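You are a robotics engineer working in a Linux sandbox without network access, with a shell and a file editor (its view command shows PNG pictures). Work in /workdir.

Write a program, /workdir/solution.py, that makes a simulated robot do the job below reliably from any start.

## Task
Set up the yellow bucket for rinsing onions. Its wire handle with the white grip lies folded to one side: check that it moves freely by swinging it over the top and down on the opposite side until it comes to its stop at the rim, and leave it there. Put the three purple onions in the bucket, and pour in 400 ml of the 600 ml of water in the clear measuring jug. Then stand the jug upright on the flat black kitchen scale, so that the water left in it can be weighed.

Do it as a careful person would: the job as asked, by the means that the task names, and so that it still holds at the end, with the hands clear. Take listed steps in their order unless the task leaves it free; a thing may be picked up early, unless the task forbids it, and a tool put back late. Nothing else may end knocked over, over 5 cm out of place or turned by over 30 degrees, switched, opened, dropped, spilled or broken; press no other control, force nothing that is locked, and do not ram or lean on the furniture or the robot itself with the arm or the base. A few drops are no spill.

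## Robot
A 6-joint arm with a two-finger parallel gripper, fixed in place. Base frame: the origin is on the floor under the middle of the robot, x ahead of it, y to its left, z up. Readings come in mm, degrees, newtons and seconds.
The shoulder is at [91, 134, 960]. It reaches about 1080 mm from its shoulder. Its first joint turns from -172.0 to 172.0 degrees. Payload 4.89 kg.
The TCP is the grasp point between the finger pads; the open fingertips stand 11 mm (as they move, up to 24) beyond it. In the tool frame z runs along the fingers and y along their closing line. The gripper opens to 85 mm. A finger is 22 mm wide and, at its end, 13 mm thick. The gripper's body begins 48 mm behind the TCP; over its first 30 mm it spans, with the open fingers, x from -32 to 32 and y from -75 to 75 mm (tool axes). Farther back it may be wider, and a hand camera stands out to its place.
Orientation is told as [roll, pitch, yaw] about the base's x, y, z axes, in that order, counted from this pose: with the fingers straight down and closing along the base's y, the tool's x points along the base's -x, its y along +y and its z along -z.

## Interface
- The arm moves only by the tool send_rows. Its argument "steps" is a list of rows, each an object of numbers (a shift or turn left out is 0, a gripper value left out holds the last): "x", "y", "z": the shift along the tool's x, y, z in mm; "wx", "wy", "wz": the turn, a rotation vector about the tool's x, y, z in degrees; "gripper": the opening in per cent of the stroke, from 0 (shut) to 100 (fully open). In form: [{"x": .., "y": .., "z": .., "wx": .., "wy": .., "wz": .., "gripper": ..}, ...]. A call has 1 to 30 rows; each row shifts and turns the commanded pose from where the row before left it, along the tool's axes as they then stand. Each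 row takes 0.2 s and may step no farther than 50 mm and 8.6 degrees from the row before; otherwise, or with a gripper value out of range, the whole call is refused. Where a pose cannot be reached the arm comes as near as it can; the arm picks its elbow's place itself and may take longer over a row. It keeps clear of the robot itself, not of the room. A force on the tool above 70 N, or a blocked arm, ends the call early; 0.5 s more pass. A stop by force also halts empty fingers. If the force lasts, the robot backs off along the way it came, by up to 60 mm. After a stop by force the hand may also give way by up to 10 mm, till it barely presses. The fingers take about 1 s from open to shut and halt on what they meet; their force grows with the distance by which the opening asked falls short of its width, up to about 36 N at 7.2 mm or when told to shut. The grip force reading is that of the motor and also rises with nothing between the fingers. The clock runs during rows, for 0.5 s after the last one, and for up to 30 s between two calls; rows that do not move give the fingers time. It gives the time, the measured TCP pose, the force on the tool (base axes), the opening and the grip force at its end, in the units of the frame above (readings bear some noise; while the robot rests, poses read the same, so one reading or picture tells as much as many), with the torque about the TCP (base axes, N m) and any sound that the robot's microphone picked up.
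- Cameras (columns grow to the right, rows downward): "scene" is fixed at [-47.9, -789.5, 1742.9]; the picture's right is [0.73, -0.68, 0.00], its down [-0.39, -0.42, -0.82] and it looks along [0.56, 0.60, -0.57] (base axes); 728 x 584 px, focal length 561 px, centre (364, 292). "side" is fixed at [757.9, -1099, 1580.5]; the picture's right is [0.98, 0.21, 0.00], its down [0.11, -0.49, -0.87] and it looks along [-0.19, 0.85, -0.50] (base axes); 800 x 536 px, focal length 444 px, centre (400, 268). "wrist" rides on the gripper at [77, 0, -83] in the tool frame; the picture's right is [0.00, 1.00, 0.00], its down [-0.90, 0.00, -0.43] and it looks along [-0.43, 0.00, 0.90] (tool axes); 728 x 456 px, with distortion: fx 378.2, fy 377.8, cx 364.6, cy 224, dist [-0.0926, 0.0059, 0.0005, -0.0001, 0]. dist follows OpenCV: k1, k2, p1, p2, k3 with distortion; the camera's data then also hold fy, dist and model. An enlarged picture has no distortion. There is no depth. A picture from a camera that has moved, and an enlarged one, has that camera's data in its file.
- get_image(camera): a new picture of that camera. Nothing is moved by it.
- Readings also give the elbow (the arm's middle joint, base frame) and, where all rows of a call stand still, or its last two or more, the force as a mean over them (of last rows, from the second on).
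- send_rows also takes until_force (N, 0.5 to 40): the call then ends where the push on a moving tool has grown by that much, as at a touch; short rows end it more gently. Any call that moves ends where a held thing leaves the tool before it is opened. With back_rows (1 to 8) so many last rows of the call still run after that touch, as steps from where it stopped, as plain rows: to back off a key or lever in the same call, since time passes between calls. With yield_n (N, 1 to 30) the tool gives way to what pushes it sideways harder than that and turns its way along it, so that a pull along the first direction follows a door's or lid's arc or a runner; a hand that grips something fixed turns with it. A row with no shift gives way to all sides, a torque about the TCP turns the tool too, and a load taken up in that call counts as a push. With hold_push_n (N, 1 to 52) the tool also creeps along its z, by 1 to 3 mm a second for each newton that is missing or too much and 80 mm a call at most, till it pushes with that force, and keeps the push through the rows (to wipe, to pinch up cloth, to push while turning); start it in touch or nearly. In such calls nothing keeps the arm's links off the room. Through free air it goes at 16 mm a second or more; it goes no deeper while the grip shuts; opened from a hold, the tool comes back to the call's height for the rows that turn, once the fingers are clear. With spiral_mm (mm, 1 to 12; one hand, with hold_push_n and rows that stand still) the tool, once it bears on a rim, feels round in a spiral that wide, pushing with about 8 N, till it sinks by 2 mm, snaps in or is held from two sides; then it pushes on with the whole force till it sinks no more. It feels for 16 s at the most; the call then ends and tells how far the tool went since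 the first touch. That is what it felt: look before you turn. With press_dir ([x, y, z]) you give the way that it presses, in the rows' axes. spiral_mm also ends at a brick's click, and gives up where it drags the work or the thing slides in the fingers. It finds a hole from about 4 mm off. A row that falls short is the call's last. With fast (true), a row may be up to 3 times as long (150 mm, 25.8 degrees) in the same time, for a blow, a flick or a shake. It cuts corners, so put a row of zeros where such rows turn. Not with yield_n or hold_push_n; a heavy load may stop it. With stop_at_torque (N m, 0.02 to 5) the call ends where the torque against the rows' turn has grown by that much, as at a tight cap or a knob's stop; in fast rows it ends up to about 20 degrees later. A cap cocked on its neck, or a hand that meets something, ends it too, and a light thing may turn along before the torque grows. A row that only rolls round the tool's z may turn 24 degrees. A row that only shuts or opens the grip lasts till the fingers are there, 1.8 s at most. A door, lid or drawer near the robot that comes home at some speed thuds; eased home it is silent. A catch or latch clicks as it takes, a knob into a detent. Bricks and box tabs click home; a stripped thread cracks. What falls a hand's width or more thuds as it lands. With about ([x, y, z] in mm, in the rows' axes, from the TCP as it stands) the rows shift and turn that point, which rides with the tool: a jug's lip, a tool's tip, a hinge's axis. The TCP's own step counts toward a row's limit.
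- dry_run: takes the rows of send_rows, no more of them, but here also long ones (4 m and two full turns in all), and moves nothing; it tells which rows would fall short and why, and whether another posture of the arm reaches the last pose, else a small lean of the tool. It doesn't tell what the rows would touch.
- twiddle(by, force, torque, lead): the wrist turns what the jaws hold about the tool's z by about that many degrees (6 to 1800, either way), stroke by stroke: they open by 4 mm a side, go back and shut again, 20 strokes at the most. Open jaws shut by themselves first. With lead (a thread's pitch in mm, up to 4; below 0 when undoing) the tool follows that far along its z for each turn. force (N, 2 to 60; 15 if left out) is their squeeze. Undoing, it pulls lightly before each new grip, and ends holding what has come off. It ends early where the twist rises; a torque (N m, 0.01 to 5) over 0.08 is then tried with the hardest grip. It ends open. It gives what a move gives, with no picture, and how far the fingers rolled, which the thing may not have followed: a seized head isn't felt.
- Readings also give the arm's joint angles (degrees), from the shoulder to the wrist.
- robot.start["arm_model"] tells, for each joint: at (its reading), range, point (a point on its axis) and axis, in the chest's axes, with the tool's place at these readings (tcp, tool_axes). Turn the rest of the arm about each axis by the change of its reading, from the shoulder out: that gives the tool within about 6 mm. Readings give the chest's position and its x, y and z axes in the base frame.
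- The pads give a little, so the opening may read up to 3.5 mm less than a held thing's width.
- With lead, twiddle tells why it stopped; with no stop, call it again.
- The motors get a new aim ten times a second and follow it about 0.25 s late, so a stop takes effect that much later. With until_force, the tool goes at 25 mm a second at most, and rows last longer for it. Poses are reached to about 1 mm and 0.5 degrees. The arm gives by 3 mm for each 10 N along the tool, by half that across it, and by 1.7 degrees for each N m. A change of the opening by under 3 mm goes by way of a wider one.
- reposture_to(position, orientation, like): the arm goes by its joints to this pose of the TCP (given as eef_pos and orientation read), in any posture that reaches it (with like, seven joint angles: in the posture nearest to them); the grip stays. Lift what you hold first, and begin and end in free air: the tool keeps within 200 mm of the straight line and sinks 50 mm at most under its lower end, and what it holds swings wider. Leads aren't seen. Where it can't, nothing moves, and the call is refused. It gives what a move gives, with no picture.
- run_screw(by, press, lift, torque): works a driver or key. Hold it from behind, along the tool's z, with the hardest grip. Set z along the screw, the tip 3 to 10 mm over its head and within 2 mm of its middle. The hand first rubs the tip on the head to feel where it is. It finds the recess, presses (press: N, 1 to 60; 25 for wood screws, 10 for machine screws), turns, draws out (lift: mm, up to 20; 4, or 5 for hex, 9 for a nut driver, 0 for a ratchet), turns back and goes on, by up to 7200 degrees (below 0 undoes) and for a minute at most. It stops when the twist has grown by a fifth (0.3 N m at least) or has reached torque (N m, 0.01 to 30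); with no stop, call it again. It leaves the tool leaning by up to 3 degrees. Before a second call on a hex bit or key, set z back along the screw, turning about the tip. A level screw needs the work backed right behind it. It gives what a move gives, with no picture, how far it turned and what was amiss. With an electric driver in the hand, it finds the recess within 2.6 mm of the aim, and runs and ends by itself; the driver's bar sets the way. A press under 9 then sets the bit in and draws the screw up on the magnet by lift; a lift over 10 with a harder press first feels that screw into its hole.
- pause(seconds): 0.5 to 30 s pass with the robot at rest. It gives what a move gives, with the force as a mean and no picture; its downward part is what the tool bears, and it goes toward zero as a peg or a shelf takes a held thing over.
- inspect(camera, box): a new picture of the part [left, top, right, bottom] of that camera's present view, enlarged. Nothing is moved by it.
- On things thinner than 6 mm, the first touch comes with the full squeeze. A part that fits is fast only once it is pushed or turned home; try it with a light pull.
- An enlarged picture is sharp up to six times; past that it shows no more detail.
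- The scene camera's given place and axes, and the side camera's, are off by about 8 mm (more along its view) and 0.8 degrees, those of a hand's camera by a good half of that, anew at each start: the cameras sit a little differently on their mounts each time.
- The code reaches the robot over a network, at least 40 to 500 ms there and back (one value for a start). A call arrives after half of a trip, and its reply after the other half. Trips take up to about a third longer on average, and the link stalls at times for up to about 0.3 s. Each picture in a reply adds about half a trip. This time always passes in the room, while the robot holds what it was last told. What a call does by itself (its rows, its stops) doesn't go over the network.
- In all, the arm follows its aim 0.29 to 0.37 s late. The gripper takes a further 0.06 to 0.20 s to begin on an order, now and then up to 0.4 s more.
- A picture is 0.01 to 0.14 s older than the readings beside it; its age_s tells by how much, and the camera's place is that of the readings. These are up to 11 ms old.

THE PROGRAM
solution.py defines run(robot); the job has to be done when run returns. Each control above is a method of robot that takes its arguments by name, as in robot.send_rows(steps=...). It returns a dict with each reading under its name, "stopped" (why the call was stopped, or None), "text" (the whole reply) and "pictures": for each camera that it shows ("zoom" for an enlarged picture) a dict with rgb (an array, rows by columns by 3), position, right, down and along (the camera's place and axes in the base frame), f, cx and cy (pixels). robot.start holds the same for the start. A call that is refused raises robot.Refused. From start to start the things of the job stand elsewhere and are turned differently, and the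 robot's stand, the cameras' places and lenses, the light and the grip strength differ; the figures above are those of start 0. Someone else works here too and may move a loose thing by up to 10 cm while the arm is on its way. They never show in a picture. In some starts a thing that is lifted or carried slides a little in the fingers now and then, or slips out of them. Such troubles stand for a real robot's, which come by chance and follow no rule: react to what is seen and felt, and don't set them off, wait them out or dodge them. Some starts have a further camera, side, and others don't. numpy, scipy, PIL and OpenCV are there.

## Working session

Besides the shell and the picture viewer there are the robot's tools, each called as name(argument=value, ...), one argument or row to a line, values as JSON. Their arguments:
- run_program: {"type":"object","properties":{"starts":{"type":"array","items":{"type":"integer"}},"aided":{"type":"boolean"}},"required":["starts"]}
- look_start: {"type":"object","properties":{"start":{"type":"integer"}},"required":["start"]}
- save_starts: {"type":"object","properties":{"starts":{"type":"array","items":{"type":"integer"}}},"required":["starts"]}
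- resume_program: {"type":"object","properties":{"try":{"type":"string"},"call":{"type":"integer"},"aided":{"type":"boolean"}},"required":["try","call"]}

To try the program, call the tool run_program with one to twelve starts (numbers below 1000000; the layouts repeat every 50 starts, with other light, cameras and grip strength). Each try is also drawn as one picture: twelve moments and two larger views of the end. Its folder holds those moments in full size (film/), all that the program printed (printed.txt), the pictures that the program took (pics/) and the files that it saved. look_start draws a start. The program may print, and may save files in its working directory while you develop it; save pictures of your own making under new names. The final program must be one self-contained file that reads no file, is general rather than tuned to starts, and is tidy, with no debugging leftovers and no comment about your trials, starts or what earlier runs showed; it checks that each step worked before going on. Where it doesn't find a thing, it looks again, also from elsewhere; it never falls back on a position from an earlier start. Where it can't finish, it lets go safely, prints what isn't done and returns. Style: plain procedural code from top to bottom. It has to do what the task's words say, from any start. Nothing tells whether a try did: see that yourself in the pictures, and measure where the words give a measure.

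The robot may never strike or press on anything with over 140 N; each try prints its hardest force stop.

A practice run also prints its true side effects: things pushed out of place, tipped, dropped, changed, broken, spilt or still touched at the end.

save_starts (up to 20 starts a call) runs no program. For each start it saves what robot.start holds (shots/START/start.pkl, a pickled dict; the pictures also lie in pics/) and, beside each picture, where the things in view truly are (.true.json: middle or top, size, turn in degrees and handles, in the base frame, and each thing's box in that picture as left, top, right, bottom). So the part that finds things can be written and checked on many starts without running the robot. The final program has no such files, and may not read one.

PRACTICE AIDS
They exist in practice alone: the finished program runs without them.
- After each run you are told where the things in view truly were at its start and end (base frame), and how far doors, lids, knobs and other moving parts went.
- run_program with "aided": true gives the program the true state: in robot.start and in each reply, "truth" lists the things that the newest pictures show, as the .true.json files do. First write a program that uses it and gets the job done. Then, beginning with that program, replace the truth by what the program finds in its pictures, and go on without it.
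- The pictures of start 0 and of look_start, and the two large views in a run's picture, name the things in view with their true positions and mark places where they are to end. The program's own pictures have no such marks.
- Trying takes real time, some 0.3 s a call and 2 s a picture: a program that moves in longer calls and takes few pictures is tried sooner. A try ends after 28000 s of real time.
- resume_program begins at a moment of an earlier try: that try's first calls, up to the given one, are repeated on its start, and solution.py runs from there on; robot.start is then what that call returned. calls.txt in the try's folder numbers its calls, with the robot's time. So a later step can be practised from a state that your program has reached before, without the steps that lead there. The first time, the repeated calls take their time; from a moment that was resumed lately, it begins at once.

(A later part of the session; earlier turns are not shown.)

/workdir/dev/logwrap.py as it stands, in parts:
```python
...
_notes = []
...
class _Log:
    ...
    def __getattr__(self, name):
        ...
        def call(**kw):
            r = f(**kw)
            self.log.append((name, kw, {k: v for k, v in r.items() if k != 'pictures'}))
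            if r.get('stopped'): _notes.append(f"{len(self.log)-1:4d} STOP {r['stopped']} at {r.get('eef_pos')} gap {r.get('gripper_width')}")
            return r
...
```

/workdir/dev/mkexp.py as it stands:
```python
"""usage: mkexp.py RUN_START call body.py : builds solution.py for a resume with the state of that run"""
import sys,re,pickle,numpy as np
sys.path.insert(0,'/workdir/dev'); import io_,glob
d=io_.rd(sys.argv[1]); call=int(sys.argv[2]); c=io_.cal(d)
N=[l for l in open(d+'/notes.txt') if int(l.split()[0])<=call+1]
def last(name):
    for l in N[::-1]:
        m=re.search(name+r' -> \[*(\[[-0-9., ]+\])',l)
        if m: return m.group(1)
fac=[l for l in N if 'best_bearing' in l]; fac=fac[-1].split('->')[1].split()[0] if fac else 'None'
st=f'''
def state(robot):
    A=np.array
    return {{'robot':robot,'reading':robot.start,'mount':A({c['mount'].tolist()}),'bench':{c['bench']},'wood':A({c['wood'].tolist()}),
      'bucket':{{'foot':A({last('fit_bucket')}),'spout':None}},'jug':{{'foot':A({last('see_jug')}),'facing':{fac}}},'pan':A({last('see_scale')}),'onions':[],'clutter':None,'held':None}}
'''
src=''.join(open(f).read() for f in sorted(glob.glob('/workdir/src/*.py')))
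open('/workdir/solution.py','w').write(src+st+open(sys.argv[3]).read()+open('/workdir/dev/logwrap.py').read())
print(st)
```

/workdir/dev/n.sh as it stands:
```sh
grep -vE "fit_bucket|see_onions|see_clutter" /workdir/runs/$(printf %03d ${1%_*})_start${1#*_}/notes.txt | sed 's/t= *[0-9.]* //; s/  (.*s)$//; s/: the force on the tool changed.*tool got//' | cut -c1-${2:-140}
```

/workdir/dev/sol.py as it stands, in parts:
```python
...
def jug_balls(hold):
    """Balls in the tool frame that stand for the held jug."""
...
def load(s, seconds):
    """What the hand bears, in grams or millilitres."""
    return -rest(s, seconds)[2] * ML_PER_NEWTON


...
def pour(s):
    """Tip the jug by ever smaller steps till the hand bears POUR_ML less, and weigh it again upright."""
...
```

run_program(
  starts=[51,52,53,54,55,56,57,59,60,61,62,63],
)

```text
start 51: the program ran to its end; ended at 384 s after 144 calls; force stops 0; side effects: none; picture: runs/028_start51/film.png
truly, at the start (base frame, mm): bucket handle middle [643.0, 167.0, 1138.0], turned to -93.0 degrees (shut 93.0, open -93.0); red onion middle [490.0, 51.0, 932.0], turned 85.0 degrees; bucket middle [614.0, 297.0, 1032.0], turned -167.0 degrees; red onion middle [692.0, -97.0, 931.0], turned -174.0 degrees; red onion middle [913.0, -40.0, 926.0], turned -13.0 degrees; measuring jug middle [645.0, -266.0, 972.0], turned 23.0 degrees; kitchen scale pan top [612.0, -500.0, 918.0], turned -90.0 degrees
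truly, at the end (base frame, mm): bucket handle middle [588.0, 431.0, 1138.0], turned to 93.0 degrees (shut 93.0, open -93.0); red onion middle [635.0, 279.0, 936.0], turned 140.0 degrees; bucket middle [615.0, 301.0, 1032.0], turned -168.0 degrees; red onion middle [575.0, 361.0, 926.0], turned -107.0 degrees; red onion middle [573.0, 268.0, 931.0], turned 27.0 degrees; measuring jug middle [647.0, -265.0, 972.0], turned 23.0 degrees; kitchen scale pan top [612.0, -500.0, 918.0], turned -90.0 degrees; marker pen middle [824.0, -400.0, 909.0], turned -82.0 degrees; pen middle [904.0, -240.0, 905.0], turned -78.0 degrees; spray bottle middle [1004.0, -120.0, 1035.0], turned -90.0 degrees; large sizing ring middle [810.0, -564.0, 949.0], turned 0.0 degrees; lid middle [974.0, -470.0, 996.0], turned -90.0 degrees; scrubbing brush middle [824.0, 33.0, 942.0], turned -90.0 degrees; pen pot middle [1014.0, -270.0, 949.0], turned -90.0 degrees; kitchen scale middle [594.0, -500.0, 909.0], turned -90.0 degrees
truly, parts that move: bucket handle turns from 93 (shut) to -93 (open) degrees: -93 at the start, -93 to 93 on the way, 93 at the end; kitchen scale tare button slides from 0 (shut) to 2 (open) mm: -0 at the start, -0 to -0 on the way, -0 at the end; spray bottle trigger turns from 0 (shut) to 20 (open) degrees: -0 at the start, -0 to -0 on the way, -0 at the end
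Not done: pour the water, stand the jug on the scale. Why: the controller broke the call off; the robot may have moved.

start 52: the program crashed; ended at 335 s after 128 calls; force stops 0; side effects: jug is still touched; picture: runs/028_start52/film.png
truly, at the start (base frame, mm): bucket handle middle [758.0, 147.0, 1138.0], turned to -93.0 degrees (shut 93.0, open -93.0); red onion middle [529.0, -136.0, 932.0], turned 55.0 degrees; bucket middle [638.0, 203.0, 1032.0], turned -115.0 degrees; red onion middle [745.0, -86.0, 931.0], turned -36.0 degrees; red onion middle [845.0, -186.0, 926.0], turned 162.0 degrees; measuring jug middle [571.0, -300.0, 972.0], turned 99.0 degrees; kitchen scale pan top [662.0, -500.0, 918.0], turned -90.0 degrees
truly, at the end (base frame, mm): bucket handle middle [516.0, 265.0, 1138.0], turned to 93.0 degrees (shut 93.0, open -93.0); red onion middle [673.0, 200.0, 936.0], turned 101.0 degrees; bucket middle [636.0, 208.0, 1032.0], turned -115.0 degrees; red onion middle [556.0, 201.0, 928.0], turned 152.0 degrees; red onion middle [612.0, 180.0, 933.0], turned -143.0 degrees; measuring jug middle [620.0, 181.0, 1270.0], turned 6.0 degrees; kitchen scale pan top [662.0, -500.0, 918.0], turned -90.0 degrees; lid middle [1044.0, 320.0, 1160.0], turned -90.0 degrees; hand brush middle [909.0, 300.0, 939.0], turned -90.0 degrees
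truly, parts that move: bucket handle turns from 93 (shut) to -93 (open) degrees: -93 at the start, -93 to 93 on the way, 93 at the end; kitchen scale tare button slides from 0 (shut) to 2 (open) mm: -0 at the start, -0 to -0 on the way, -0 at the end; spray bottle trigger turns from 0 (shut) to 20 (open) degrees: -0 at the start, -0 to -0 on the way, -0 at the end; left packing bench drawer slides from 0 (shut) to 415 (open) mm: 0 at the start, 0 to 0 on the way, 0 at the end
Not done: pour the water, stand the jug on the scale. Why: the controller broke the call off; the robot may have moved.
Traceback (most recent call last):
  File "solution.py", line 1459, in run
    poured = pour(s)
  File "solution.py", line 1389, in pour
    rest(s, 4)
    ~~~~^^^^^^
  File "solution.py", line 301, in rest
    s['reading'] = s['robot'].pause(seconds=seconds)
                   ~~~~~~~~~~~~~~~~^^^^^^^^^^^^^^^^^
  File "solution.py", line 1492, in call
    r = f(**kw)
Refused: the controller broke the call off; the robot may have moved

During handling of the above exception, another exception occurred:

Traceback (most recent call last):
  File "solution.py", line 1499, in run
    try: _run(w)
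         ~~~~^^^
  File "solution.py", line 1465, in run
    let_go(s)
    ~~~~~~^^^
  File "solution.py", line 1442, in let_go
    travel(s, s['taken_at'][0] + 60 * UP, s['taken_at'][1], step=25, turn=4)
    ~~~~~~^^^^^^^^^^^^^^^^^^^^^^^^^^^^^^^^^^^^^^^^^^^^^^^^^^^^^^^^^^^^^^^^^^
  File "solution.py", line 342, in travel
    return follow(s, poses[:-1] + [(position, axes)])
  File "solution.py", line 261, in follow
    s['reading'] = s['robot'].send_rows(steps=rows, **options)
                   ~~~~~~~~~~~~~~~~~~~~^^^^^^^^^^^^^^^^^^^^^^^
  File "solution.py", line 1492, in call
    r = f(**kw)
Refused: the controller broke the call off; the robot may have moved

start 53: the program ran to its end; ended at 387 s after 136 calls; force stops 0; side effects: none; picture: runs/028_start53/film.png
truly, at the start (base frame, mm): bucket handle middle [549.0, 105.0, 1138.0], turned to -93.0 degrees (shut 93.0, open -93.0); red onion middle [567.0, -171.0, 932.0], turned -12.0 degrees; bucket middle [569.0, 236.0, 1032.0], turned 171.0 degrees; red onion middle [653.0, -12.0, 931.0], turned -102.0 degrees; red onion middle [770.0, -146.0, 926.0], turned 165.0 degrees; measuring jug middle [629.0, -359.0, 972.0], turned -13.0 degrees; kitchen scale pan top [612.0, -550.0, 918.0], turned -90.0 degrees
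truly, at the end (base frame, mm): bucket handle middle [594.0, 369.0, 1138.0], turned to 93.0 degrees (shut 93.0, open -93.0); red onion middle [579.0, 227.0, 936.0], turned 70.0 degrees; bucket middle [573.0, 238.0, 1032.0], turned 171.0 degrees; red onion middle [635.0, 193.0, 934.0], turned -21.0 degrees; red onion middle [612.0, 304.0, 929.0], turned 87.0 degrees; measuring jug middle [632.0, -360.0, 972.0], turned -16.0 degrees; kitchen scale pan top [612.0, -550.0, 918.0], turned -90.0 degrees; marker pen middle [824.0, -450.0, 909.0], turned -82.0 degrees; kitchen scale middle [594.0, -550.0, 909.0], turned -90.0 degrees; large sizing ring middle [810.0, -614.0, 949.0], turned 0.0 degrees; spray bottle trigger middle [1004.0, -133.0, 1125.0], turned to -0.0 degrees (shut 0.0, open 20.0); pen middle [904.0, -290.0, 905.0], turned -78.0 degrees; lid middle [974.0, -520.0, 996.0], turned -90.0 degrees; kitchen scale tare button middle [508.0, -605.0, 919.0], slid to -0.0 (shut 0.0, open 2.0)
truly, parts that move: bucket handle turns from 93 (shut) to -93 (open) degrees: -93 at the start, -93 to 93 on the way, 93 at the end; spray bottle trigger turns from 0 (shut) to 20 (open) degrees: -0 at the start, -0 to -0 on the way, -0 at the end; kitchen scale tare button slides from 0 (shut) to 2 (open) mm: -0 at the start, -0 to -0 on the way, -0 at the end
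Not done: pour the water, stand the jug on the scale. Why: the controller broke the call off; the robot may have moved.

start 54: the program crashed; ended at 420 s after 150 calls; force stops 0; side effects: jug tipped; jug is still touched; picture: runs/028_start54/film.png
truly, at the start (base frame, mm): bucket handle middle [658.0, 209.0, 1138.0], turned to -93.0 degrees (shut 93.0, open -93.0); red onion middle [555.0, -203.0, 932.0], turned 0.0 degrees; bucket middle [529.0, 240.0, 1032.0], turned -104.0 degrees; red onion middle [450.0, -180.0, 931.0], turned 77.0 degrees; red onion middle [799.0, -155.0, 926.0], turned 100.0 degrees; measuring jug middle [550.0, -340.0, 972.0], turned -177.0 degrees; kitchen scale pan top [562.0, -550.0, 918.0], turned -90.0 degrees
truly, at the end (base frame, mm): bucket handle middle [474.0, 294.0, 1138.0], turned to 93.0 degrees (shut 93.0, open -93.0); red onion middle [531.0, 275.0, 930.0], turned 60.0 degrees; bucket middle [600.0, 255.0, 1032.0], turned -107.0 degrees; red onion middle [609.0, 248.0, 935.0], turned 144.0 degrees; red onion middle [677.0, 248.0, 929.0], turned -30.0 degrees; measuring jug middle [719.0, 276.0, 1290.0], turned 9.0 degrees; kitchen scale pan top [562.0, -550.0, 918.0], turned -90.0 degrees; lid middle [944.0, 270.0, 1160.0], turned -90.0 degrees; capped water jug middle [944.0, 270.0, 1034.0], turned -90.0 degrees; hand brush middle [809.0, 250.0, 939.0], turned -90.0 degrees
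truly, parts that move: bucket handle turns from 93 (shut) to -93 (open) degrees: -93 at the start, -93 to 93 on the way, 93 at the end; spray bottle trigger turns from 0 (shut) to 20 (open) degrees: -0 at the start, -0 to -0 on the way, -0 at the end; kitchen scale tare button slides from 0 (shut) to 2 (open) mm: -0 at the start, -0 to -0 on the way, -0 at the end; left packing bench drawer slides from 0 (shut) to 415 (open) mm: 0 at the start, 0 to 0 on the way, 0 at the end
Not done: pour the water, stand the jug on the scale. Why: the controller broke the call off; the robot may have moved.
Traceback (most recent call last):
  File "solution.py", line 1459, in run
    poured = pour(s)
  File "solution.py", line 1389, in pour
    rest(s, 4)
    ~~~~^^^^^^
  File "solution.py", line 301, in rest
    s['reading'] = s['robot'].pause(seconds=seconds)
                   ~~~~~~~~~~~~~~~~^^^^^^^^^^^^^^^^^
  File "solution.py", line 1492, in call
    r = f(**kw)
Refused: the controller broke the call off; the robot may have moved

During handling of the above exception, another exception occurred:

Traceback (most recent call last):
  File "solution.py", line 1499, in run
    try: _run(w)
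         ~~~~^^^
  File "solution.py", line 1465, in run
    let_go(s)
    ~~~~~~^^^
  File "solution.py", line 1442, in let_go
    travel(s, s['taken_at'][0] + 60 * UP, s['taken_at'][1], step=25, turn=4)
    ~~~~~~^^^^^^^^^^^^^^^^^^^^^^^^^^^^^^^^^^^^^^^^^^^^^^^^^^^^^^^^^^^^^^^^^^
  File "solution.py", line 342, in travel
    return follow(s, poses[:-1] + [(position, axes)])
  File "solution.py", line 261, in follow
    s['reading'] = s['robot'].send_rows(steps=rows, **options)
                   ~~~~~~~~~~~~~~~~~~~~^^^^^^^^^^^^^^^^^^^^^^^
  File "solution.py", line 1492, in call
    r = f(**kw)
Refused: the controller broke the call off; the robot may have moved

start 55: the program ran to its end; ended at 249 s after 103 calls; force stops 0; side effects: none; picture: runs/028_start55/film.png
truly, at the start (base frame, mm): bucket handle middle [645.0, 214.0, 1138.0], turned to -93.0 degrees (shut 93.0, open -93.0); red onion middle [460.0, -90.0, 932.0], turned -164.0 degrees; bucket middle [512.0, 217.0, 1032.0], turned -91.0 degrees; red onion middle [596.0, -157.0, 931.0], turned -69.0 degrees; red onion middle [674.0, -33.0, 926.0], turned 26.0 degrees; measuring jug middle [576.0, -311.0, 972.0], turned 167.0 degrees; kitchen scale pan top [562.0, -600.0, 918.0], turned -90.0 degrees
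truly, at the end (base frame, mm): bucket handle middle [645.0, 214.0, 1138.0], turned to -93.0 degrees (shut 93.0, open -93.0); red onion middle [460.0, -90.0, 932.0], turned -164.0 degrees; bucket middle [512.0, 217.0, 1032.0], turned -91.0 degrees; red onion middle [596.0, -157.0, 931.0], turned -69.0 degrees; red onion middle [674.0, -33.0, 926.0], turned 26.0 degrees; measuring jug middle [576.0, -311.0, 972.0], turned 167.0 degrees; kitchen scale pan top [562.0, -600.0, 918.0], turned -90.0 degrees; lid middle [944.0, 220.0, 1160.0], turned -90.0 degrees; hand brush middle [809.0, 200.0, 939.0], turned -90.0 degrees; scrubbing brush middle [774.0, -67.0, 942.0], turned -90.0 degrees; capped water jug middle [944.0, 220.0, 1034.0], turned -90.0 degrees
truly, parts that move: bucket handle turns from 93 (shut) to -93 (open) degrees: -93 at the start, -93 to -93 on the way, -93 at the end; spray bottle trigger turns from 0 (shut) to 20 (open) degrees: -0 at the start, -0 to -0 on the way, -0 at the end
Not done: swing the handle over, put the onions in the bucket, pour the water, stand the jug on the scale. Why: the handle is not seen to lie on the opposite side.

start 56: the program crashed; ended at 371 s after 127 calls; force stops 0; side effects: jug tipped; jug is still touched; picture: runs/028_start56/film.png
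truly, at the start (base frame, mm): bucket handle middle [626.0, 50.0, 1138.0], turned to -93.0 degrees (shut 93.0, open -93.0); red onion middle [549.0, -43.0, 932.0], turned 144.0 degrees; bucket middle [602.0, 180.0, 1032.0], turned -170.0 degrees; red onion middle [644.0, -35.0, 931.0], turned -98.0 degrees; red onion middle [782.0, -218.0, 926.0], turned 164.0 degrees; measuring jug middle [520.0, -281.0, 972.0], turned 49.0 degrees; kitchen scale pan top [612.0, -550.0, 918.0], turned -90.0 degrees
truly, at the end (base frame, mm): bucket handle middle [580.0, 313.0, 1138.0], turned to 93.0 degrees (shut 93.0, open -93.0); red onion middle [562.0, 147.0, 936.0], turned 168.0 degrees; bucket middle [603.0, 182.0, 1032.0], turned -170.0 degrees; red onion middle [668.0, 160.0, 934.0], turned 70.0 degrees; red onion middle [668.0, 222.0, 933.0], turned 160.0 degrees; measuring jug middle [725.0, 201.0, 1282.0], turned 7.0 degrees; kitchen scale pan top [612.0, -550.0, 918.0], turned -90.0 degrees; lid middle [994.0, 270.0, 1160.0], turned -90.0 degrees; hand brush middle [859.0, 250.0, 939.0], turned -90.0 degrees; capped water jug middle [994.0, 270.0, 1034.0], turned -90.0 degrees
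truly, parts that move: bucket handle turns from 93 (shut) to -93 (open) degrees: -93 at the start, -93 to 93 on the way, 93 at the end; spray bottle trigger turns from 0 (shut) to 20 (open) degrees: -0 at the start, -0 to -0 on the way, -0 at the end; kitchen scale tare button slides from 0 (shut) to 2 (open) mm: -0 at the start, -0 to -0 on the way, -0 at the end; left packing bench drawer slides from 0 (shut) to 415 (open) mm: 0 at the start, 0 to 0 on the way, 0 at the end
Not done: pour the water, stand the jug on the scale. Why: the controller broke the call off; the robot may have moved.
Traceback (most recent call last):
  File "solution.py", line 1459, in run
    poured = pour(s)
  File "solution.py", line 1389, in pour
    rest(s, 4)
    ~~~~^^^^^^
  File "solution.py", line 301, in rest
    s['reading'] = s['robot'].pause(seconds=seconds)
                   ~~~~~~~~~~~~~~~~^^^^^^^^^^^^^^^^^
  File "solution.py", line 1492, in call
    r = f(**kw)
Refused: the controller broke the call off; the robot may have moved

During handling of the above exception, another exception occurred:

Traceback (most recent call last):
  File "solution.py", line 1499, in run
    try: _run(w)
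         ~~~~^^^
  File "solution.py", line 1465, in run
    let_go(s)
    ~~~~~~^^^
  File "solution.py", line 1442, in let_go
    travel(s, s['taken_at'][0] + 60 * UP, s['taken_at'][1], step=25, turn=4)
    ~~~~~~^^^^^^^^^^^^^^^^^^^^^^^^^^^^^^^^^^^^^^^^^^^^^^^^^^^^^^^^^^^^^^^^^^
  File "solution.py", line 342, in travel
    return follow(s, poses[:-1] + [(position, axes)])
  File "solution.py", line 261, in follow
    s['reading'] = s['robot'].send_rows(steps=rows, **options)
                   ~~~~~~~~~~~~~~~~~~~~^^^^^^^^^^^^^^^^^^^^^^^
  File "solution.py", line 1492, in call
    r = f(**kw)
Refused: the controller broke the call off; the robot may have moved

start 57: the program ran to its end; ended at 419 s after 140 calls; force stops 0; side effects: none; picture: runs/028_start57/film.png
truly, at the start (base frame, mm): bucket handle middle [680.0, 37.0, 1138.0], turned to -93.0 degrees (shut 93.0, open -93.0); red onion middle [568.0, -21.0, 932.0], turned -1.0 degrees; bucket middle [680.0, 170.0, 1032.0], turned -180.0 degrees; red onion middle [712.0, -23.0, 931.0], turned 126.0 degrees; red onion middle [850.0, -150.0, 926.0], turned -76.0 degrees; measuring jug middle [624.0, -269.0, 972.0], turned 87.0 degrees; kitchen scale pan top [662.0, -550.0, 918.0], turned -90.0 degrees
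truly, at the end (base frame, mm): bucket handle middle [686.0, 307.0, 1138.0], turned to 93.0 degrees (shut 93.0, open -93.0); red onion middle [689.0, 157.0, 936.0], turned 19.0 degrees; bucket middle [684.0, 174.0, 1032.0], turned 179.0 degrees; red onion middle [650.0, 213.0, 934.0], turned -177.0 degrees; red onion middle [632.0, 120.0, 929.0], turned -35.0 degrees; measuring jug middle [625.0, -267.0, 972.0], turned 87.0 degrees; kitchen scale pan top [662.0, -550.0, 918.0], turned -90.0 degrees; scrubbing brush middle [874.0, -17.0, 942.0], turned -90.0 degrees
truly, parts that move: bucket handle turns from 93 (shut) to -93 (open) degrees: -93 at the start, -93 to 93 on the way, 93 at the end; kitchen scale tare button slides from 0 (shut) to 2 (open) mm: -0 at the start, -0 to -0 on the way, -0 at the end; spray bottle trigger turns from 0 (shut) to 20 (open) degrees: -0 at the start, -0 to -0 on the way, -0 at the end; left packing bench drawer slides from 0 (shut) to 415 (open) mm: 0 at the start, 0 to 0 on the way, 0 at the end
Not done: pour the water, stand the jug on the scale. Why: the controller broke the call off; the robot may have moved.

start 59: the program crashed; ended at 367 s after 141 calls; force stops 0; side effects: jug tipped; jug is still touched; picture: runs/028_start59/film.png
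truly, at the start (base frame, mm): bucket handle middle [690.0, 226.0, 1138.0], turned to -93.0 degrees (shut 93.0, open -93.0); red onion middle [618.0, -128.0, 932.0], turned -81.0 degrees; bucket middle [630.0, 108.0, 1032.0], turned -27.0 degrees; red onion middle [742.0, -244.0, 931.0], turned 80.0 degrees; red onion middle [821.0, -342.0, 926.0], turned 1.0 degrees; measuring jug middle [633.0, -379.0, 972.0], turned -22.0 degrees; kitchen scale pan top [662.0, -600.0, 918.0], turned -90.0 degrees
truly, at the end (base frame, mm): bucket handle middle [572.0, -17.0, 1138.0], turned to 93.0 degrees (shut 93.0, open -93.0); red onion middle [624.0, 149.0, 935.0], turned -106.0 degrees; bucket middle [631.0, 102.0, 1032.0], turned -27.0 degrees; red onion middle [641.0, 89.0, 935.0], turned 132.0 degrees; red onion middle [563.0, 84.0, 929.0], turned 110.0 degrees; measuring jug middle [755.0, -1.0, 1281.0], turned -4.0 degrees; kitchen scale pan top [662.0, -600.0, 918.0], turned -90.0 degrees; lid middle [1044.0, 220.0, 1160.0], turned -90.0 degrees; spray bottle trigger middle [1054.0, -183.0, 1125.0], turned to -0.0 degrees (shut 0.0, open 20.0); scrubbing brush middle [874.0, -67.0, 942.0], turned -90.0 degrees
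truly, parts that move: bucket handle turns from 93 (shut) to -93 (open) degrees: -93 at the start, -93 to 93 on the way, 93 at the end; spray bottle trigger turns from 0 (shut) to 20 (open) degrees: -0 at the start, -0 to -0 on the way, -0 at the end; kitchen scale tare button slides from 0 (shut) to 2 (open) mm: -0 at the start, -0 to -0 on the way, -0 at the end
Not done: pour the water, stand the jug on the scale. Why: the controller broke the call off; the robot may have moved.
Traceback (most recent call last):
  File "solution.py", line 1459, in run
    poured = pour(s)
  File "solution.py", line 1389, in pour
    rest(s, 4)
    ~~~~^^^^^^
  File "solution.py", line 301, in rest
    s['reading'] = s['robot'].pause(seconds=seconds)
                   ~~~~~~~~~~~~~~~~^^^^^^^^^^^^^^^^^
  File "solution.py", line 1492, in call
    r = f(**kw)
Refused: the controller broke the call off; the robot may have moved

During handling of the above exception, another exception occurred:

Traceback (most recent call last):
  File "solution.py", line 1499, in run
    try: _run(w)
         ~~~~^^^
  File "solution.py", line 1465, in run
    let_go(s)
    ~~~~~~^^^
  File "solution.py", line 1442, in let_go
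    travel(s, s['taken_at'][0] + 60 * UP, s['taken_at'][1], step=25, turn=4)
    ~~~~~~^^^^^^^^^^^^^^^^^^^^^^^^^^^^^^^^^^^^^^^^^^^^^^^^^^^^^^^^^^^^^^^^^^
  File "solution.py", line 342, in travel
    return follow(s, poses[:-1] + [(position, axes)])
  File "solution.py", line 261, in follow
    s['reading'] = s['robot'].send_rows(steps=rows, **options)
                   ~~~~~~~~~~~~~~~~~~~~^^^^^^^^^^^^^^^^^^^^^^^
  File "solution.py", line 1492, in call
    r = f(**kw)
Refused: the controller broke the call off; the robot may have moved

start 60: the program crashed; ended at 444 s after 170 calls; force stops 0; side effects: jug is still touched; something was spilt; picture: runs/028_start60/film.png
truly, at the start (base frame, mm): bucket handle middle [713.0, 164.0, 1138.0], turned to -93.0 degrees (shut 93.0, open -93.0); red onion middle [728.0, -47.0, 932.0], turned -22.0 degrees; bucket middle [582.0, 186.0, 1032.0], turned -99.0 degrees; red onion middle [696.0, -200.0, 931.0], turned 100.0 degrees; red onion middle [828.0, -328.0, 926.0], turned -165.0 degrees; measuring jug middle [499.0, -304.0, 972.0], turned 82.0 degrees; kitchen scale pan top [612.0, -550.0, 918.0], turned -90.0 degrees
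truly, at the end (base frame, mm): bucket handle middle [494.0, 122.0, 1138.0], turned to 93.0 degrees (shut 93.0, open -93.0); red onion middle [588.0, 63.0, 935.0], turned 33.0 degrees; bucket middle [627.0, 117.0, 1032.0], turned -92.0 degrees; red onion middle [641.0, 104.0, 935.0], turned 135.0 degrees; red onion middle [572.0, 124.0, 930.0], turned 150.0 degrees; measuring jug middle [550.0, -169.0, 1277.0], turned 59.0 degrees; kitchen scale pan top [612.0, -550.0, 918.0], turned -90.0 degrees
truly, parts that move: bucket handle turns from 93 (shut) to -93 (open) degrees: -93 at the start, -93 to 93 on the way, 93 at the end; spray bottle trigger turns from 0 (shut) to 20 (open) degrees: -0 at the start, -0 to -0 on the way, -0 at the end; kitchen scale tare button slides from 0 (shut) to 2 (open) mm: -0 at the start, -0 to -0 on the way, -0 at the end; left packing bench drawer slides from 0 (shut) to 415 (open) mm: 0 at the start, 0 to 0 on the way, 0 at the end
Not done: pour the water, stand the jug on the scale. Why: the controller broke the call off; the robot may have moved.
Traceback (most recent call last):
  File "solution.py", line 1459, in run
    poured = pour(s)
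  File "solution.py", line 1389, in pour
    rest(s, 4)
    ~~~~^^^^^^
  File "solution.py", line 301, in rest
    s['reading'] = s['robot'].pause(seconds=seconds)
                   ~~~~~~~~~~~~~~~~^^^^^^^^^^^^^^^^^
  File "solution.py", line 1492, in call
    r = f(**kw)
Refused: the controller broke the call off; the robot may have moved

During handling of the above exception, another exception occurred:

Traceback (most recent call last):
  File "solution.py", line 1499, in run
    try: _run(w)
         ~~~~^^^
  File "solution.py", line 1465, in run
    let_go(s)
    ~~~~~~^^^
  File "solution.py", line 1442, in let_go
    travel(s, s['taken_at'][0] + 60 * UP, s['taken_at'][1], step=25, turn=4)
    ~~~~~~^^^^^^^^^^^^^^^^^^^^^^^^^^^^^^^^^^^^^^^^^^^^^^^^^^^^^^^^^^^^^^^^^^
  File "solution.py", line 342, in travel
    return follow(s, poses[:-1] + [(position, axes)])
  File "solution.py", line 261, in follow
    s['reading'] = s['robot'].send_rows(steps=rows, **options)
                   ~~~~~~~~~~~~~~~~~~~~^^^^^^^^^^^^^^^^^^^^^^^
  File "solution.py", line 1492, in call
    r = f(**kw)
Refused: the controller broke the call off; the robot may have moved

start 61: the program crashed; ended at 457 s after 170 calls; force stops 0; side effects: jug tipped; jug is still touched; picture: runs/028_start61/film.png
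truly, at the start (base frame, mm): bucket handle middle [567.0, 373.0, 1138.0], turned to -93.0 degrees (shut 93.0, open -93.0); red onion middle [674.0, -61.0, 932.0], turned -57.0 degrees; bucket middle [594.0, 243.0, 1032.0], turned 12.0 degrees; red onion middle [455.0, -156.0, 931.0], turned -3.0 degrees; red onion middle [778.0, -174.0, 926.0], turned 18.0 degrees; measuring jug middle [592.0, -342.0, 972.0], turned 160.0 degrees; kitchen scale pan top [562.0, -550.0, 918.0], turned -90.0 degrees
truly, at the end (base frame, mm): bucket handle middle [625.0, 111.0, 1138.0], turned to 93.0 degrees (shut 93.0, open -93.0); red onion middle [612.0, 252.0, 936.0], turned -40.0 degrees; bucket middle [597.0, 241.0, 1032.0], turned 12.0 degrees; red onion middle [542.0, 233.0, 935.0], turned 84.0 degrees; red onion middle [563.0, 288.0, 932.0], turned 113.0 degrees; measuring jug middle [739.0, 213.0, 1279.0], turned 27.0 degrees; kitchen scale pan top [562.0, -550.0, 918.0], turned -90.0 degrees; lid middle [944.0, 270.0, 1160.0], turned -90.0 degrees; hand brush middle [809.0, 250.0, 939.0], turned -90.0 degrees; capped water jug middle [944.0, 270.0, 1034.0], turned -90.0 degrees
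truly, parts that move: bucket handle turns from 93 (shut) to -93 (open) degrees: -93 at the start, -93 to 93 on the way, 93 at the end; spray bottle trigger turns from 0 (shut) to 20 (open) degrees: -0 at the start, -0 to -0 on the way, -0 at the end; kitchen scale tare button slides from 0 (shut) to 2 (open) mm: -0 at the start, -0 to -0 on the way, -0 at the end; left packing bench drawer slides from 0 (shut) to 415 (open) mm: 0 at the start, 0 to 0 on the way, 0 at the end; right packing bench drawer slides from 0 (shut) to 415 (open) mm: 0 at the start, 0 to 0 on the way, 0 at the end
Not done: pour the water, stand the jug on the scale. Why: the controller broke the call off; the robot may have moved.
Traceback (most recent call last):
  File "solution.py", line 1459, in run
    poured = pour(s)
  File "solution.py", line 1389, in pour
    rest(s, 4)
    ~~~~^^^^^^
  File "solution.py", line 301, in rest
    s['reading'] = s['robot'].pause(seconds=seconds)
                   ~~~~~~~~~~~~~~~~^^^^^^^^^^^^^^^^^
  File "solution.py", line 1492, in call
    r = f(**kw)
Refused: the controller broke the call off; the robot may have moved

During handling of the above exception, another exception occurred:

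Traceback (most recent call last):
  File "solution.py", line 1499, in run
    try: _run(w)
         ~~~~^^^
  File "solution.py", line 1465, in run
    let_go(s)
    ~~~~~~^^^
  File "solution.py", line 1442, in let_go
    travel(s, s['taken_at'][0] + 60 * UP, s['taken_at'][1], step=25, turn=4)
    ~~~~~~^^^^^^^^^^^^^^^^^^^^^^^^^^^^^^^^^^^^^^^^^^^^^^^^^^^^^^^^^^^^^^^^^^
  File "solution.py", line 342, in travel
    return follow(s, poses[:-1] + [(position, axes)])
  File "solution.py", line 261, in follow
    s['reading'] = s['robot'].send_rows(steps=rows, **options)
                   ~~~~~~~~~~~~~~~~~~~~^^^^^^^^^^^^^^^^^^^^^^^
  File "solution.py", line 1492, in call
    r = f(**kw)
Refused: the controller broke the call off; the robot may have moved

start 62: the program ran to its end; ended at 416 s after 187 calls; force stops 9, the hardest at 99 N; side effects: bucket was pushed out of place; picture: runs/028_start62/film.png
truly, at the start (base frame, mm): bucket handle middle [700.0, 329.0, 1138.0], turned to -93.0 degrees (shut 93.0, open -93.0); red onion middle [488.0, -59.0, 932.0], turned -180.0 degrees; bucket middle [582.0, 268.0, 1032.0], turned -63.0 degrees; red onion middle [768.0, -261.0, 931.0], turned 163.0 degrees; red onion middle [803.0, -147.0, 926.0], turned 162.0 degrees; measuring jug middle [558.0, -240.0, 972.0], turned -11.0 degrees; kitchen scale pan top [562.0, -550.0, 918.0], turned -90.0 degrees
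truly, at the end (base frame, mm): bucket handle middle [507.0, 356.0, 1138.0], turned to 93.0 degrees (shut 93.0, open -93.0); red onion middle [655.0, 370.0, 936.0], turned -134.0 degrees; bucket middle [637.0, 384.0, 1032.0], turned -78.0 degrees; red onion middle [663.0, 446.0, 935.0], turned -122.0 degrees; red onion middle [572.0, 419.0, 928.0], turned -20.0 degrees; measuring jug middle [558.0, -240.0, 972.0], turned -11.0 degrees; kitchen scale pan top [562.0, -550.0, 918.0], turned -90.0 degrees; lid middle [944.0, 270.0, 1160.0], turned -90.0 degrees; hand brush middle [809.0, 250.0, 939.0], turned -90.0 degrees; capped water jug middle [944.0, 270.0, 1034.0], turned -90.0 degrees; scrubbing brush middle [774.0, -17.0, 942.0], turned -90.0 degrees
truly, parts that move: bucket handle turns from 93 (shut) to -93 (open) degrees: -93 at the start, -93 to 93 on the way, 93 at the end; spray bottle trigger turns from 0 (shut) to 20 (open) degrees: -0 at the start, -0 to -0 on the way, -0 at the end; kitchen scale tare button slides from 0 (shut) to 2 (open) mm: -0 at the start, -0 to -0 on the way, -0 at the end; left packing bench drawer slides from 0 (shut) to 415 (open) mm: 0 at the start, 0 to 0 on the way, 0 at the end
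Not done: put the onions in the bucket, pour the water, stand the jug on the scale. Why: an onion could not be taken.

start 63: the program ran to its end; ended at 390 s after 143 calls; force stops 0; side effects: none; picture: runs/028_start63/film.png
truly, at the start (base frame, mm): bucket handle middle [519.0, 331.0, 1138.0], turned to -93.0 degrees (shut 93.0, open -93.0); red onion middle [512.0, -66.0, 932.0], turned -36.0 degrees; bucket middle [550.0, 202.0, 1032.0], turned 14.0 degrees; red onion middle [667.0, -38.0, 931.0], turned -86.0 degrees; red onion middle [688.0, -262.0, 926.0], turned -120.0 degrees; measuring jug middle [507.0, -260.0, 972.0], turned 32.0 degrees; kitchen scale pan top [562.0, -550.0, 918.0], turned -90.0 degrees
truly, at the end (base frame, mm): red onion middle [512.0, 224.0, 936.0], turned -7.0 degrees; bucket middle [553.0, 200.0, 1032.0], turned 14.0 degrees; red onion middle [578.0, 178.0, 934.0], turned -35.0 degrees; red onion middle [518.0, 162.0, 931.0], turned -116.0 degrees; measuring jug middle [511.0, -260.0, 972.0], turned 32.0 degrees; kitchen scale pan top [562.0, -550.0, 918.0], turned -90.0 degrees; spray bottle trigger middle [954.0, -133.0, 1125.0], turned to -0.0 degrees (shut 0.0, open 20.0); scrubbing brush middle [774.0, -17.0, 942.0], turned -90.0 degrees
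truly, parts that move: bucket handle turns from 93 (shut) to -93 (open) degrees: -93 at the start, -93 to 93 on the way, 93 at the end; spray bottle trigger turns from 0 (shut) to 20 (open) degrees: -0 at the start, -0 to -0 on the way, -0 at the end; kitchen scale tare button slides from 0 (shut) to 2 (open) mm: -0 at the start, -0 to -0 on the way, -0 at the end
Not done: pour the water, stand the jug on the scale. Why: the controller broke the call off; the robot may have moved.
```

```bash
cd /workdir; for k in 51 52 53 54 57 60 63; do echo == $k; python3 - <<E
import pickle
L=pickle.load(open('runs/028_start$k/log.pkl','rb'))
k=[i for i,l in enumerate(L) if l[0]=='pause' and l[1]['seconds']==20][0]
for i,(n,kw,r) in list(enumerate(L))[k:k+14]:
    print(i,n[:5],kw.get('seconds',len(kw.get('steps',[]))),r.get('t'),r.get('orientation') and r['orientation'][1],r.get('mean force') and r['mean force'][2],r.get('stopped') or '',end=' | ')
print()
E
done; tail -22 runs/028_start51/calls.txt; ls -la --time-style=full-iso runs/028_*/log.pkl | awk '{print $7,$9}'
```

```text
== 51
129 pause 20 325.5 -0.1 -7.41  | 130 send_ 20 330.5 0.4 None  | 131 send_ 7 333.5 0.0 None  | 132 pause 4 338.1 0.0 -7.39  | 133 pause 3 341.6 0.0 -7.55  | 134 send_ 8 344.0 0.0 None  | 135 pause 4 348.6 0.0 -7.46  | 136 pause 3 352.1 0.0 -7.38  | 137 send_ 7 354.3 -0.1 None  | 138 send_ 30 367.2 0.0 None  | 139 send_ 22 372.3 -0.1 None  | 140 send_ 11 375.9 -0.1 None stopped in row 11: the force on the tool changed by as much as was asked; the commanded pose now lies on the row's line, as far along as the tool got | 141 send_ 3 377.2 -0.1 None  | 142 send_ 1 380.5 0.0 -0.48  | 
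== 52
121 pause 20 306.4 0.1 -7.44  | 122 send_ 20 311.1 0.0 None  | 123 send_ 7 313.2 0.1 None  | 124 pause 4 317.8 0.1 -7.44  | 125 pause 3 321.3 0.1 -7.48  | 126 send_ 8 324.5 -0.1 None  | 
== 53
121 pause 20 328.3 0.1 -7.44  | 122 send_ 20 334.3 0.0 None  | 123 send_ 7 336.5 0.1 None  | 124 pause 4 341.2 0.1 -7.42  | 125 pause 3 344.9 0.1 -7.51  | 126 send_ 8 347.8 -0.1 None  | 127 pause 4 352.5 -0.1 -7.16  | 128 pause 3 356.2 -0.1 -7.1  | 129 send_ 7 358.4 0.1 None  | 130 send_ 30 372.6 0.1 None  | 131 send_ 11 376.5 0.2 None  | 132 send_ 12 379.6 0.2 None stopped in row 9: the force on the tool changed by as much as was asked; the commanded pose now lies on the row's line, as far along as the tool got | 133 send_ 3 381.1 0.1 None  | 134 send_ 1 383.1 0.3 -0.88  | 
== 54
140 pause 20 382.7 -0.1 -7.5  | 141 send_ 20 387.6 0.0 None  | 142 send_ 7 390.7 -0.1 None  | 143 pause 4 395.4 -0.1 -7.49  | 144 pause 3 399.1 -0.1 -7.49  | 145 send_ 8 401.5 0.4 None  | 146 pause 4 406.2 0.4 -7.5  | 147 pause 3 409.8 0.4 -7.43  | 148 send_ 7 412.0 0.0 None  | 
== 57
125 pause 20 356.5 -0.2 -7.5  | 126 send_ 21 361.7 0.3 None  | 127 send_ 8 364.4 -0.2 None  | 128 pause 4 369.2 -0.2 -7.56  | 129 pause 3 373.0 -0.2 -7.28  | 130 send_ 8 376.6 0.3 None  | 131 pause 4 381.4 0.3 -7.45  | 132 pause 3 385.2 0.3 -7.4  | 133 send_ 7 387.7 -0.1 None  | 134 send_ 30 401.4 0.1 None  | 135 send_ 22 406.9 0.1 None  | 136 send_ 12 410.6 0.0 None stopped in row 11: the force on the tool changed by as much as was asked; the commanded pose now lies on the row's line, as far along as the tool got | 137 send_ 3 412.3 0.0 None  | 138 send_ 1 414.9 0.0 -0.9  | 
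== 60
163 pause 20 411.1 0.2 -7.45  | 164 send_ 21 416.4 -0.1 None  | 165 send_ 8 419.7 0.2 None  | 166 pause 4 424.3 0.2 -7.43  | 167 pause 3 427.9 0.2 -7.47  | 168 send_ 8 430.2 -0.2 None  | 
== 63
128 pause 20 332.7 0.1 -7.4  | 129 send_ 20 338.4 0.2 None  | 130 send_ 7 340.5 -0.1 None  | 131 pause 4 345.1 -0.1 -7.5  | 132 pause 3 348.7 -0.1 -7.48  | 133 send_ 8 351.0 -0.1 None  | 134 pause 4 355.6 -0.1 -7.39  | 135 pause 3 359.2 -0.1 -7.47  | 136 send_ 7 361.3 0.2 None  | 137 send_ 30 374.8 0.2 None  | 138 send_ 19 379.3 0.1 None  | 139 send_ 12 382.8 0.1 None stopped in row 10: the force on the tool changed by as much as was asked; the commanded pose now lies on the row's line, as far along as the tool got | 140 send_ 3 384.1 0.2 None  | 141 send_ 1 386.0 0.1 -0.64  | 
122 286.1 s pause
123 289.7 s send_rows
124 300.9 s send_rows
125 302.3 s send_rows
126 303.3 s pause
127 303.4 s get_image
128 304.9 s send_rows
129 325.5 s pause
130 330.5 s send_rows
131 333.5 s send_rows
132 338.1 s pause
133 341.6 s pause
134 344.0 s send_rows
135 348.6 s pause
136 352.1 s pause
137 354.3 s send_rows
138 367.2 s send_rows
139 372.3 s send_rows
140 375.9 s send_rows
141 377.2 s send_rows
142 380.5 s send_rows
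143 384.2 s send_rows
13:44:51.494688810 runs/028_start51/log.pkl
13:33:32.486118413 runs/028_start52/log.pkl
13:51:04.254632915 runs/028_start53/log.pkl
13:41:14.298806786 runs/028_start54/log.pkl
13:07:48.713999183 runs/028_start55/log.pkl
13:33:43.331114475 runs/028_start56/log.pkl
13:46:21.322144910 runs/028_start57/log.pkl
13:37:36.197790112 runs/028_start59/log.pkl
13:42:54.202137772 runs/028_start60/log.pkl
13:38:37.704056221 runs/028_start61/log.pkl
13:13:57.865574715 runs/028_start62/log.pkl
13:46:44.666145715 runs/028_start63/log.pkl
```

```bash
cd /workdir && for d in 028_start52 028_start51 028_start60 028_start53 027_start45 027_start24 023_start46 023_start8; do echo $d $(ls -l --time-style=+%T runs/$d/pics/*wrist.png | awk '{print $6}' | sed -n '1p;2p' ) ... $(ls -l --time-style=+%T runs/$d/pics/*wrist.png | tail -6 | awk '{print $6}') end $(ls -l --time-style=+%T runs/$d/log.pkl | awk '{print $6}'); done; tail -4 runs/028_start52/calls.txt; uptime; nproc; free -g | head -2
```

```text
028_start52 00:00:00 00:00:00 ... 00:00:00 00:00:00 00:00:00 00:00:00 00:00:00 00:00:00 end 13:33:32
028_start51 00:00:00 00:00:00 ... 00:00:00 00:00:00 00:00:00 00:00:00 00:00:00 00:00:00 end 13:44:51
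028_start60 00:00:00 00:00:00 ... 00:00:00 00:00:00 00:00:00 00:00:00 00:00:00 00:00:00 end 13:42:54
028_start53 00:00:00 00:00:00 ... 00:00:00 00:00:00 00:00:00 00:00:00 00:00:00 00:00:00 end 13:51:04
027_start45 00:00:00 00:00:00 ... 00:00:00 00:00:00 00:00:00 00:00:00 00:00:00 00:00:00 end 12:45:47
027_start24 00:00:00 00:00:00 ... 00:00:00 00:00:00 00:00:00 00:00:00 00:00:00 00:00:00 end 12:47:00
023_start46 00:00:00 00:00:00 ... 00:00:00 00:00:00 00:00:00 00:00:00 00:00:00 00:00:00 end 11:37:15
023_start8 00:00:00 00:00:00 ... 00:00:00 00:00:00 00:00:00 00:00:00 00:00:00 00:00:00 end 11:40:20
123 313.2 s send_rows
124 317.8 s pause
125 321.3 s pause
126 324.5 s send_rows
 13:54:12 up  6:55,  0 users,  load average: 0.14, 0.08, 0.11
2
               total        used        free      shared  buff/cache   available
Mem:               3           0           3           0           0           3
```

View /workdir/runs/028_start52/film.png

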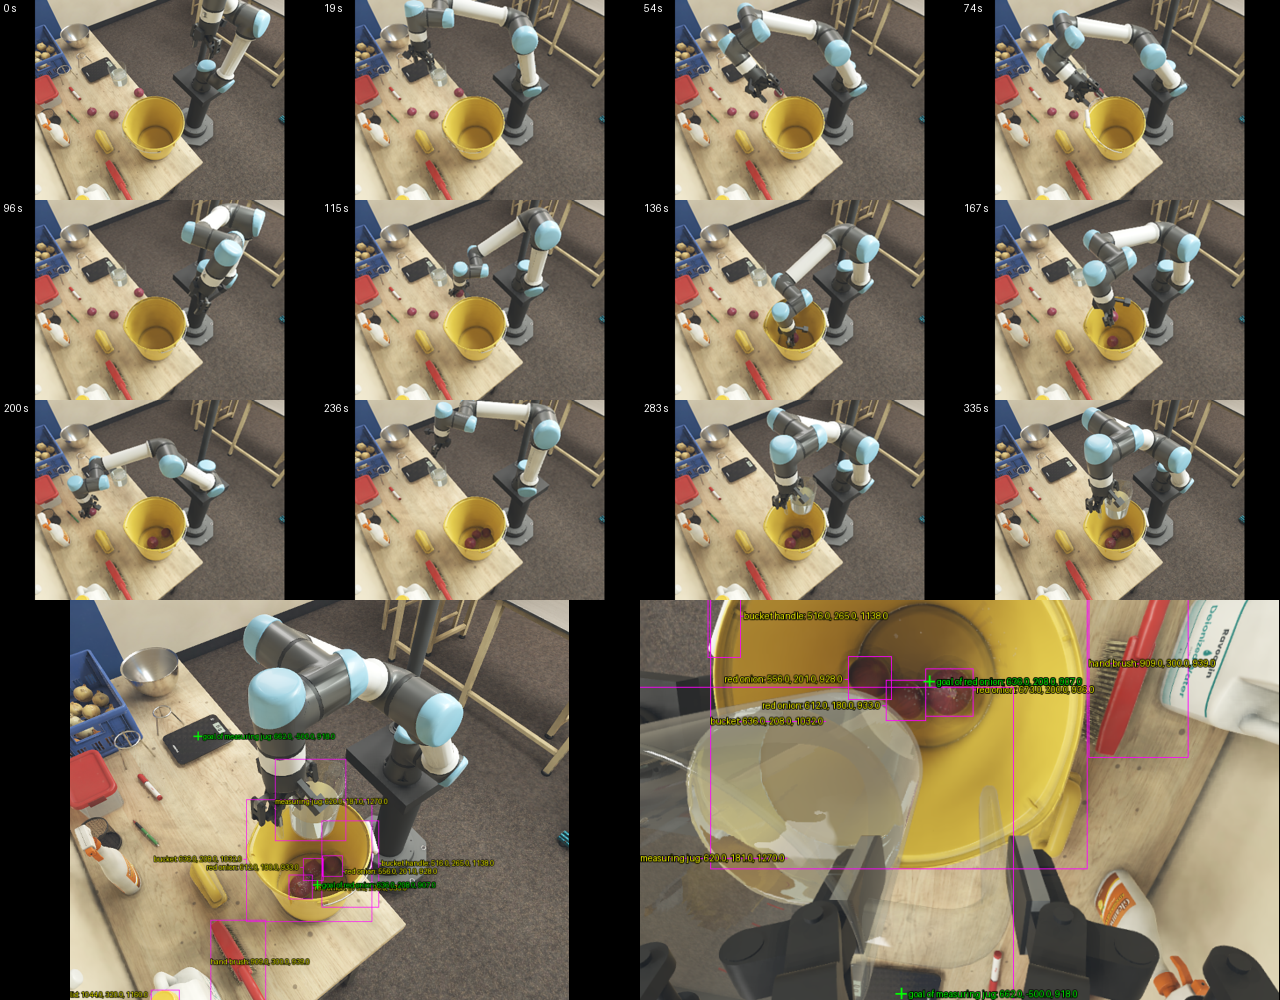

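```bash
cd /workdir && python3 - <<'E'
t=open('dev/logwrap.py').read()
t=t.replace("""            r = f(**kw)
""","""            t0 = _time.time()
            try: r = f(**kw)
            finally:
                if _time.time() - t0 > 25: _notes.append(f"{len(self.log):4d} SLOW {name} {kw.get('seconds') or len(kw.get('steps', []))} {_time.time() - t0:.0f}s")
""").replace("self.log.append((name, kw, {k: v for k, v in r.items() if k != 'pictures'}))","self.log.append((name, kw, {'wall': _time.time() - t0, **{k: v for k, v in r.items() if k != 'pictures'}}))")
open('dev/logwrap.py','w').write(t)
E
sh dev/n.sh 28_52 200 | tail -7
cat > dev/e3.py <<'E'
def run(robot):
    s=state(robot); s['hold']={'lean':0,'roll':90,'hover':120}; s['held']=jug_balls(s['hold']); s['jug']=None
    print(pour(s))
E
python3 dev/mkexp.py 28_52 120 dev/e3.py | tail -3
```

```text
 117 carry_jug -> None
 119 see_bucket -> [[636.3, 209.8, 898.1],337.4]
 119 sight_past_jug -> [[636.3, 209.8, 898.1],337.4]
 120 carry_jug -> None
 120 bring_jug_to_bucket -> {aim:[645.6, 210.7, 898.1],pull:[-150.4, -54.6, -0.0],spout:-170,hold:{lean:0,roll:90,hover:120}}
 121 load -> 758.4
 125 load -> 762.5
    return {'robot':robot,'reading':robot.start,'mount':A([5.813467136206354, 1.9155330125325847, -0.8891660761705713, 0.262913054694635, -0.028665965833627093, 0.023922504424521488]),'bench':898.1005795188689,'wood':A([213.0, 202.0, 162.0]),
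      'bucket':{'foot':A([636.5, 209.7, 898.1]),'spout':None},'jug':{'foot':A([573.0, -313.5, 898.1]),'facing':100.7},'pan':A([663.0, -500.0, 917.1]),'onions':[],'clutter':None,'held':None}
```

resume_program(
  try="028_start52",
  call=120,
)

```text
start 52: the program crashed; ended at 344 s after 14 calls; force stops 0; side effects: jug tipped; jug is still touched; picture: runs/029_start52/film.png
truly, at the start (base frame, mm): bucket handle middle [758.0, 147.0, 1138.0], turned to -93.0 degrees (shut 93.0, open -93.0); red onion middle [529.0, -136.0, 932.0], turned 55.0 degrees; bucket middle [638.0, 203.0, 1032.0], turned -115.0 degrees; red onion middle [745.0, -86.0, 931.0], turned -36.0 degrees; red onion middle [845.0, -186.0, 926.0], turned 162.0 degrees; measuring jug middle [571.0, -300.0, 972.0], turned 99.0 degrees; kitchen scale pan top [662.0, -500.0, 918.0], turned -90.0 degrees
truly, at the end (base frame, mm): bucket handle middle [516.0, 264.0, 1138.0], turned to 93.0 degrees (shut 93.0, open -93.0); red onion middle [658.0, 200.0, 936.0], turned 99.0 degrees; bucket middle [636.0, 207.0, 1032.0], turned -115.0 degrees; red onion middle [562.0, 224.0, 926.0], turned 107.0 degrees; red onion middle [618.0, 135.0, 929.0], turned 143.0 degrees; measuring jug middle [769.0, 232.0, 1281.0], turned 3.0 degrees; kitchen scale pan top [662.0, -500.0, 918.0], turned -90.0 degrees; lid middle [1044.0, 320.0, 1160.0], turned -90.0 degrees; hand brush middle [909.0, 300.0, 939.0], turned -90.0 degrees
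truly, parts that move: bucket handle turns from 93 (shut) to -93 (open) degrees: -93 at the start, -93 to 93 on the way, 93 at the end; kitchen scale tare button slides from 0 (shut) to 2 (open) mm: -0 at the start, -0 to -0 on the way, -0 at the end; spray bottle trigger turns from 0 (shut) to 20 (open) degrees: -0 at the start, -0 to -0 on the way, -0 at the end; left packing bench drawer slides from 0 (shut) to 415 (open) mm: 0 at the start, 0 to 0 on the way, 0 at the end
Traceback (most recent call last):
  File "solution.py", line 1510, in run
    try: _run(w)
         ~~~~^^^
  File "solution.py", line 1473, in run
    print(pour(s))
          ~~~~^^^
  File "solution.py", line 1389, in pour
    rest(s, 4)
    ~~~~^^^^^^
  File "solution.py", line 301, in rest
    s['reading'] = s['robot'].pause(seconds=seconds)
                   ~~~~~~~~~~~~~~~~^^^^^^^^^^^^^^^^^
  File "solution.py", line 1501, in call
    try: r = f(**kw)
             ~^^^^^^
Refused: the controller broke the call off; the robot may have moved
```

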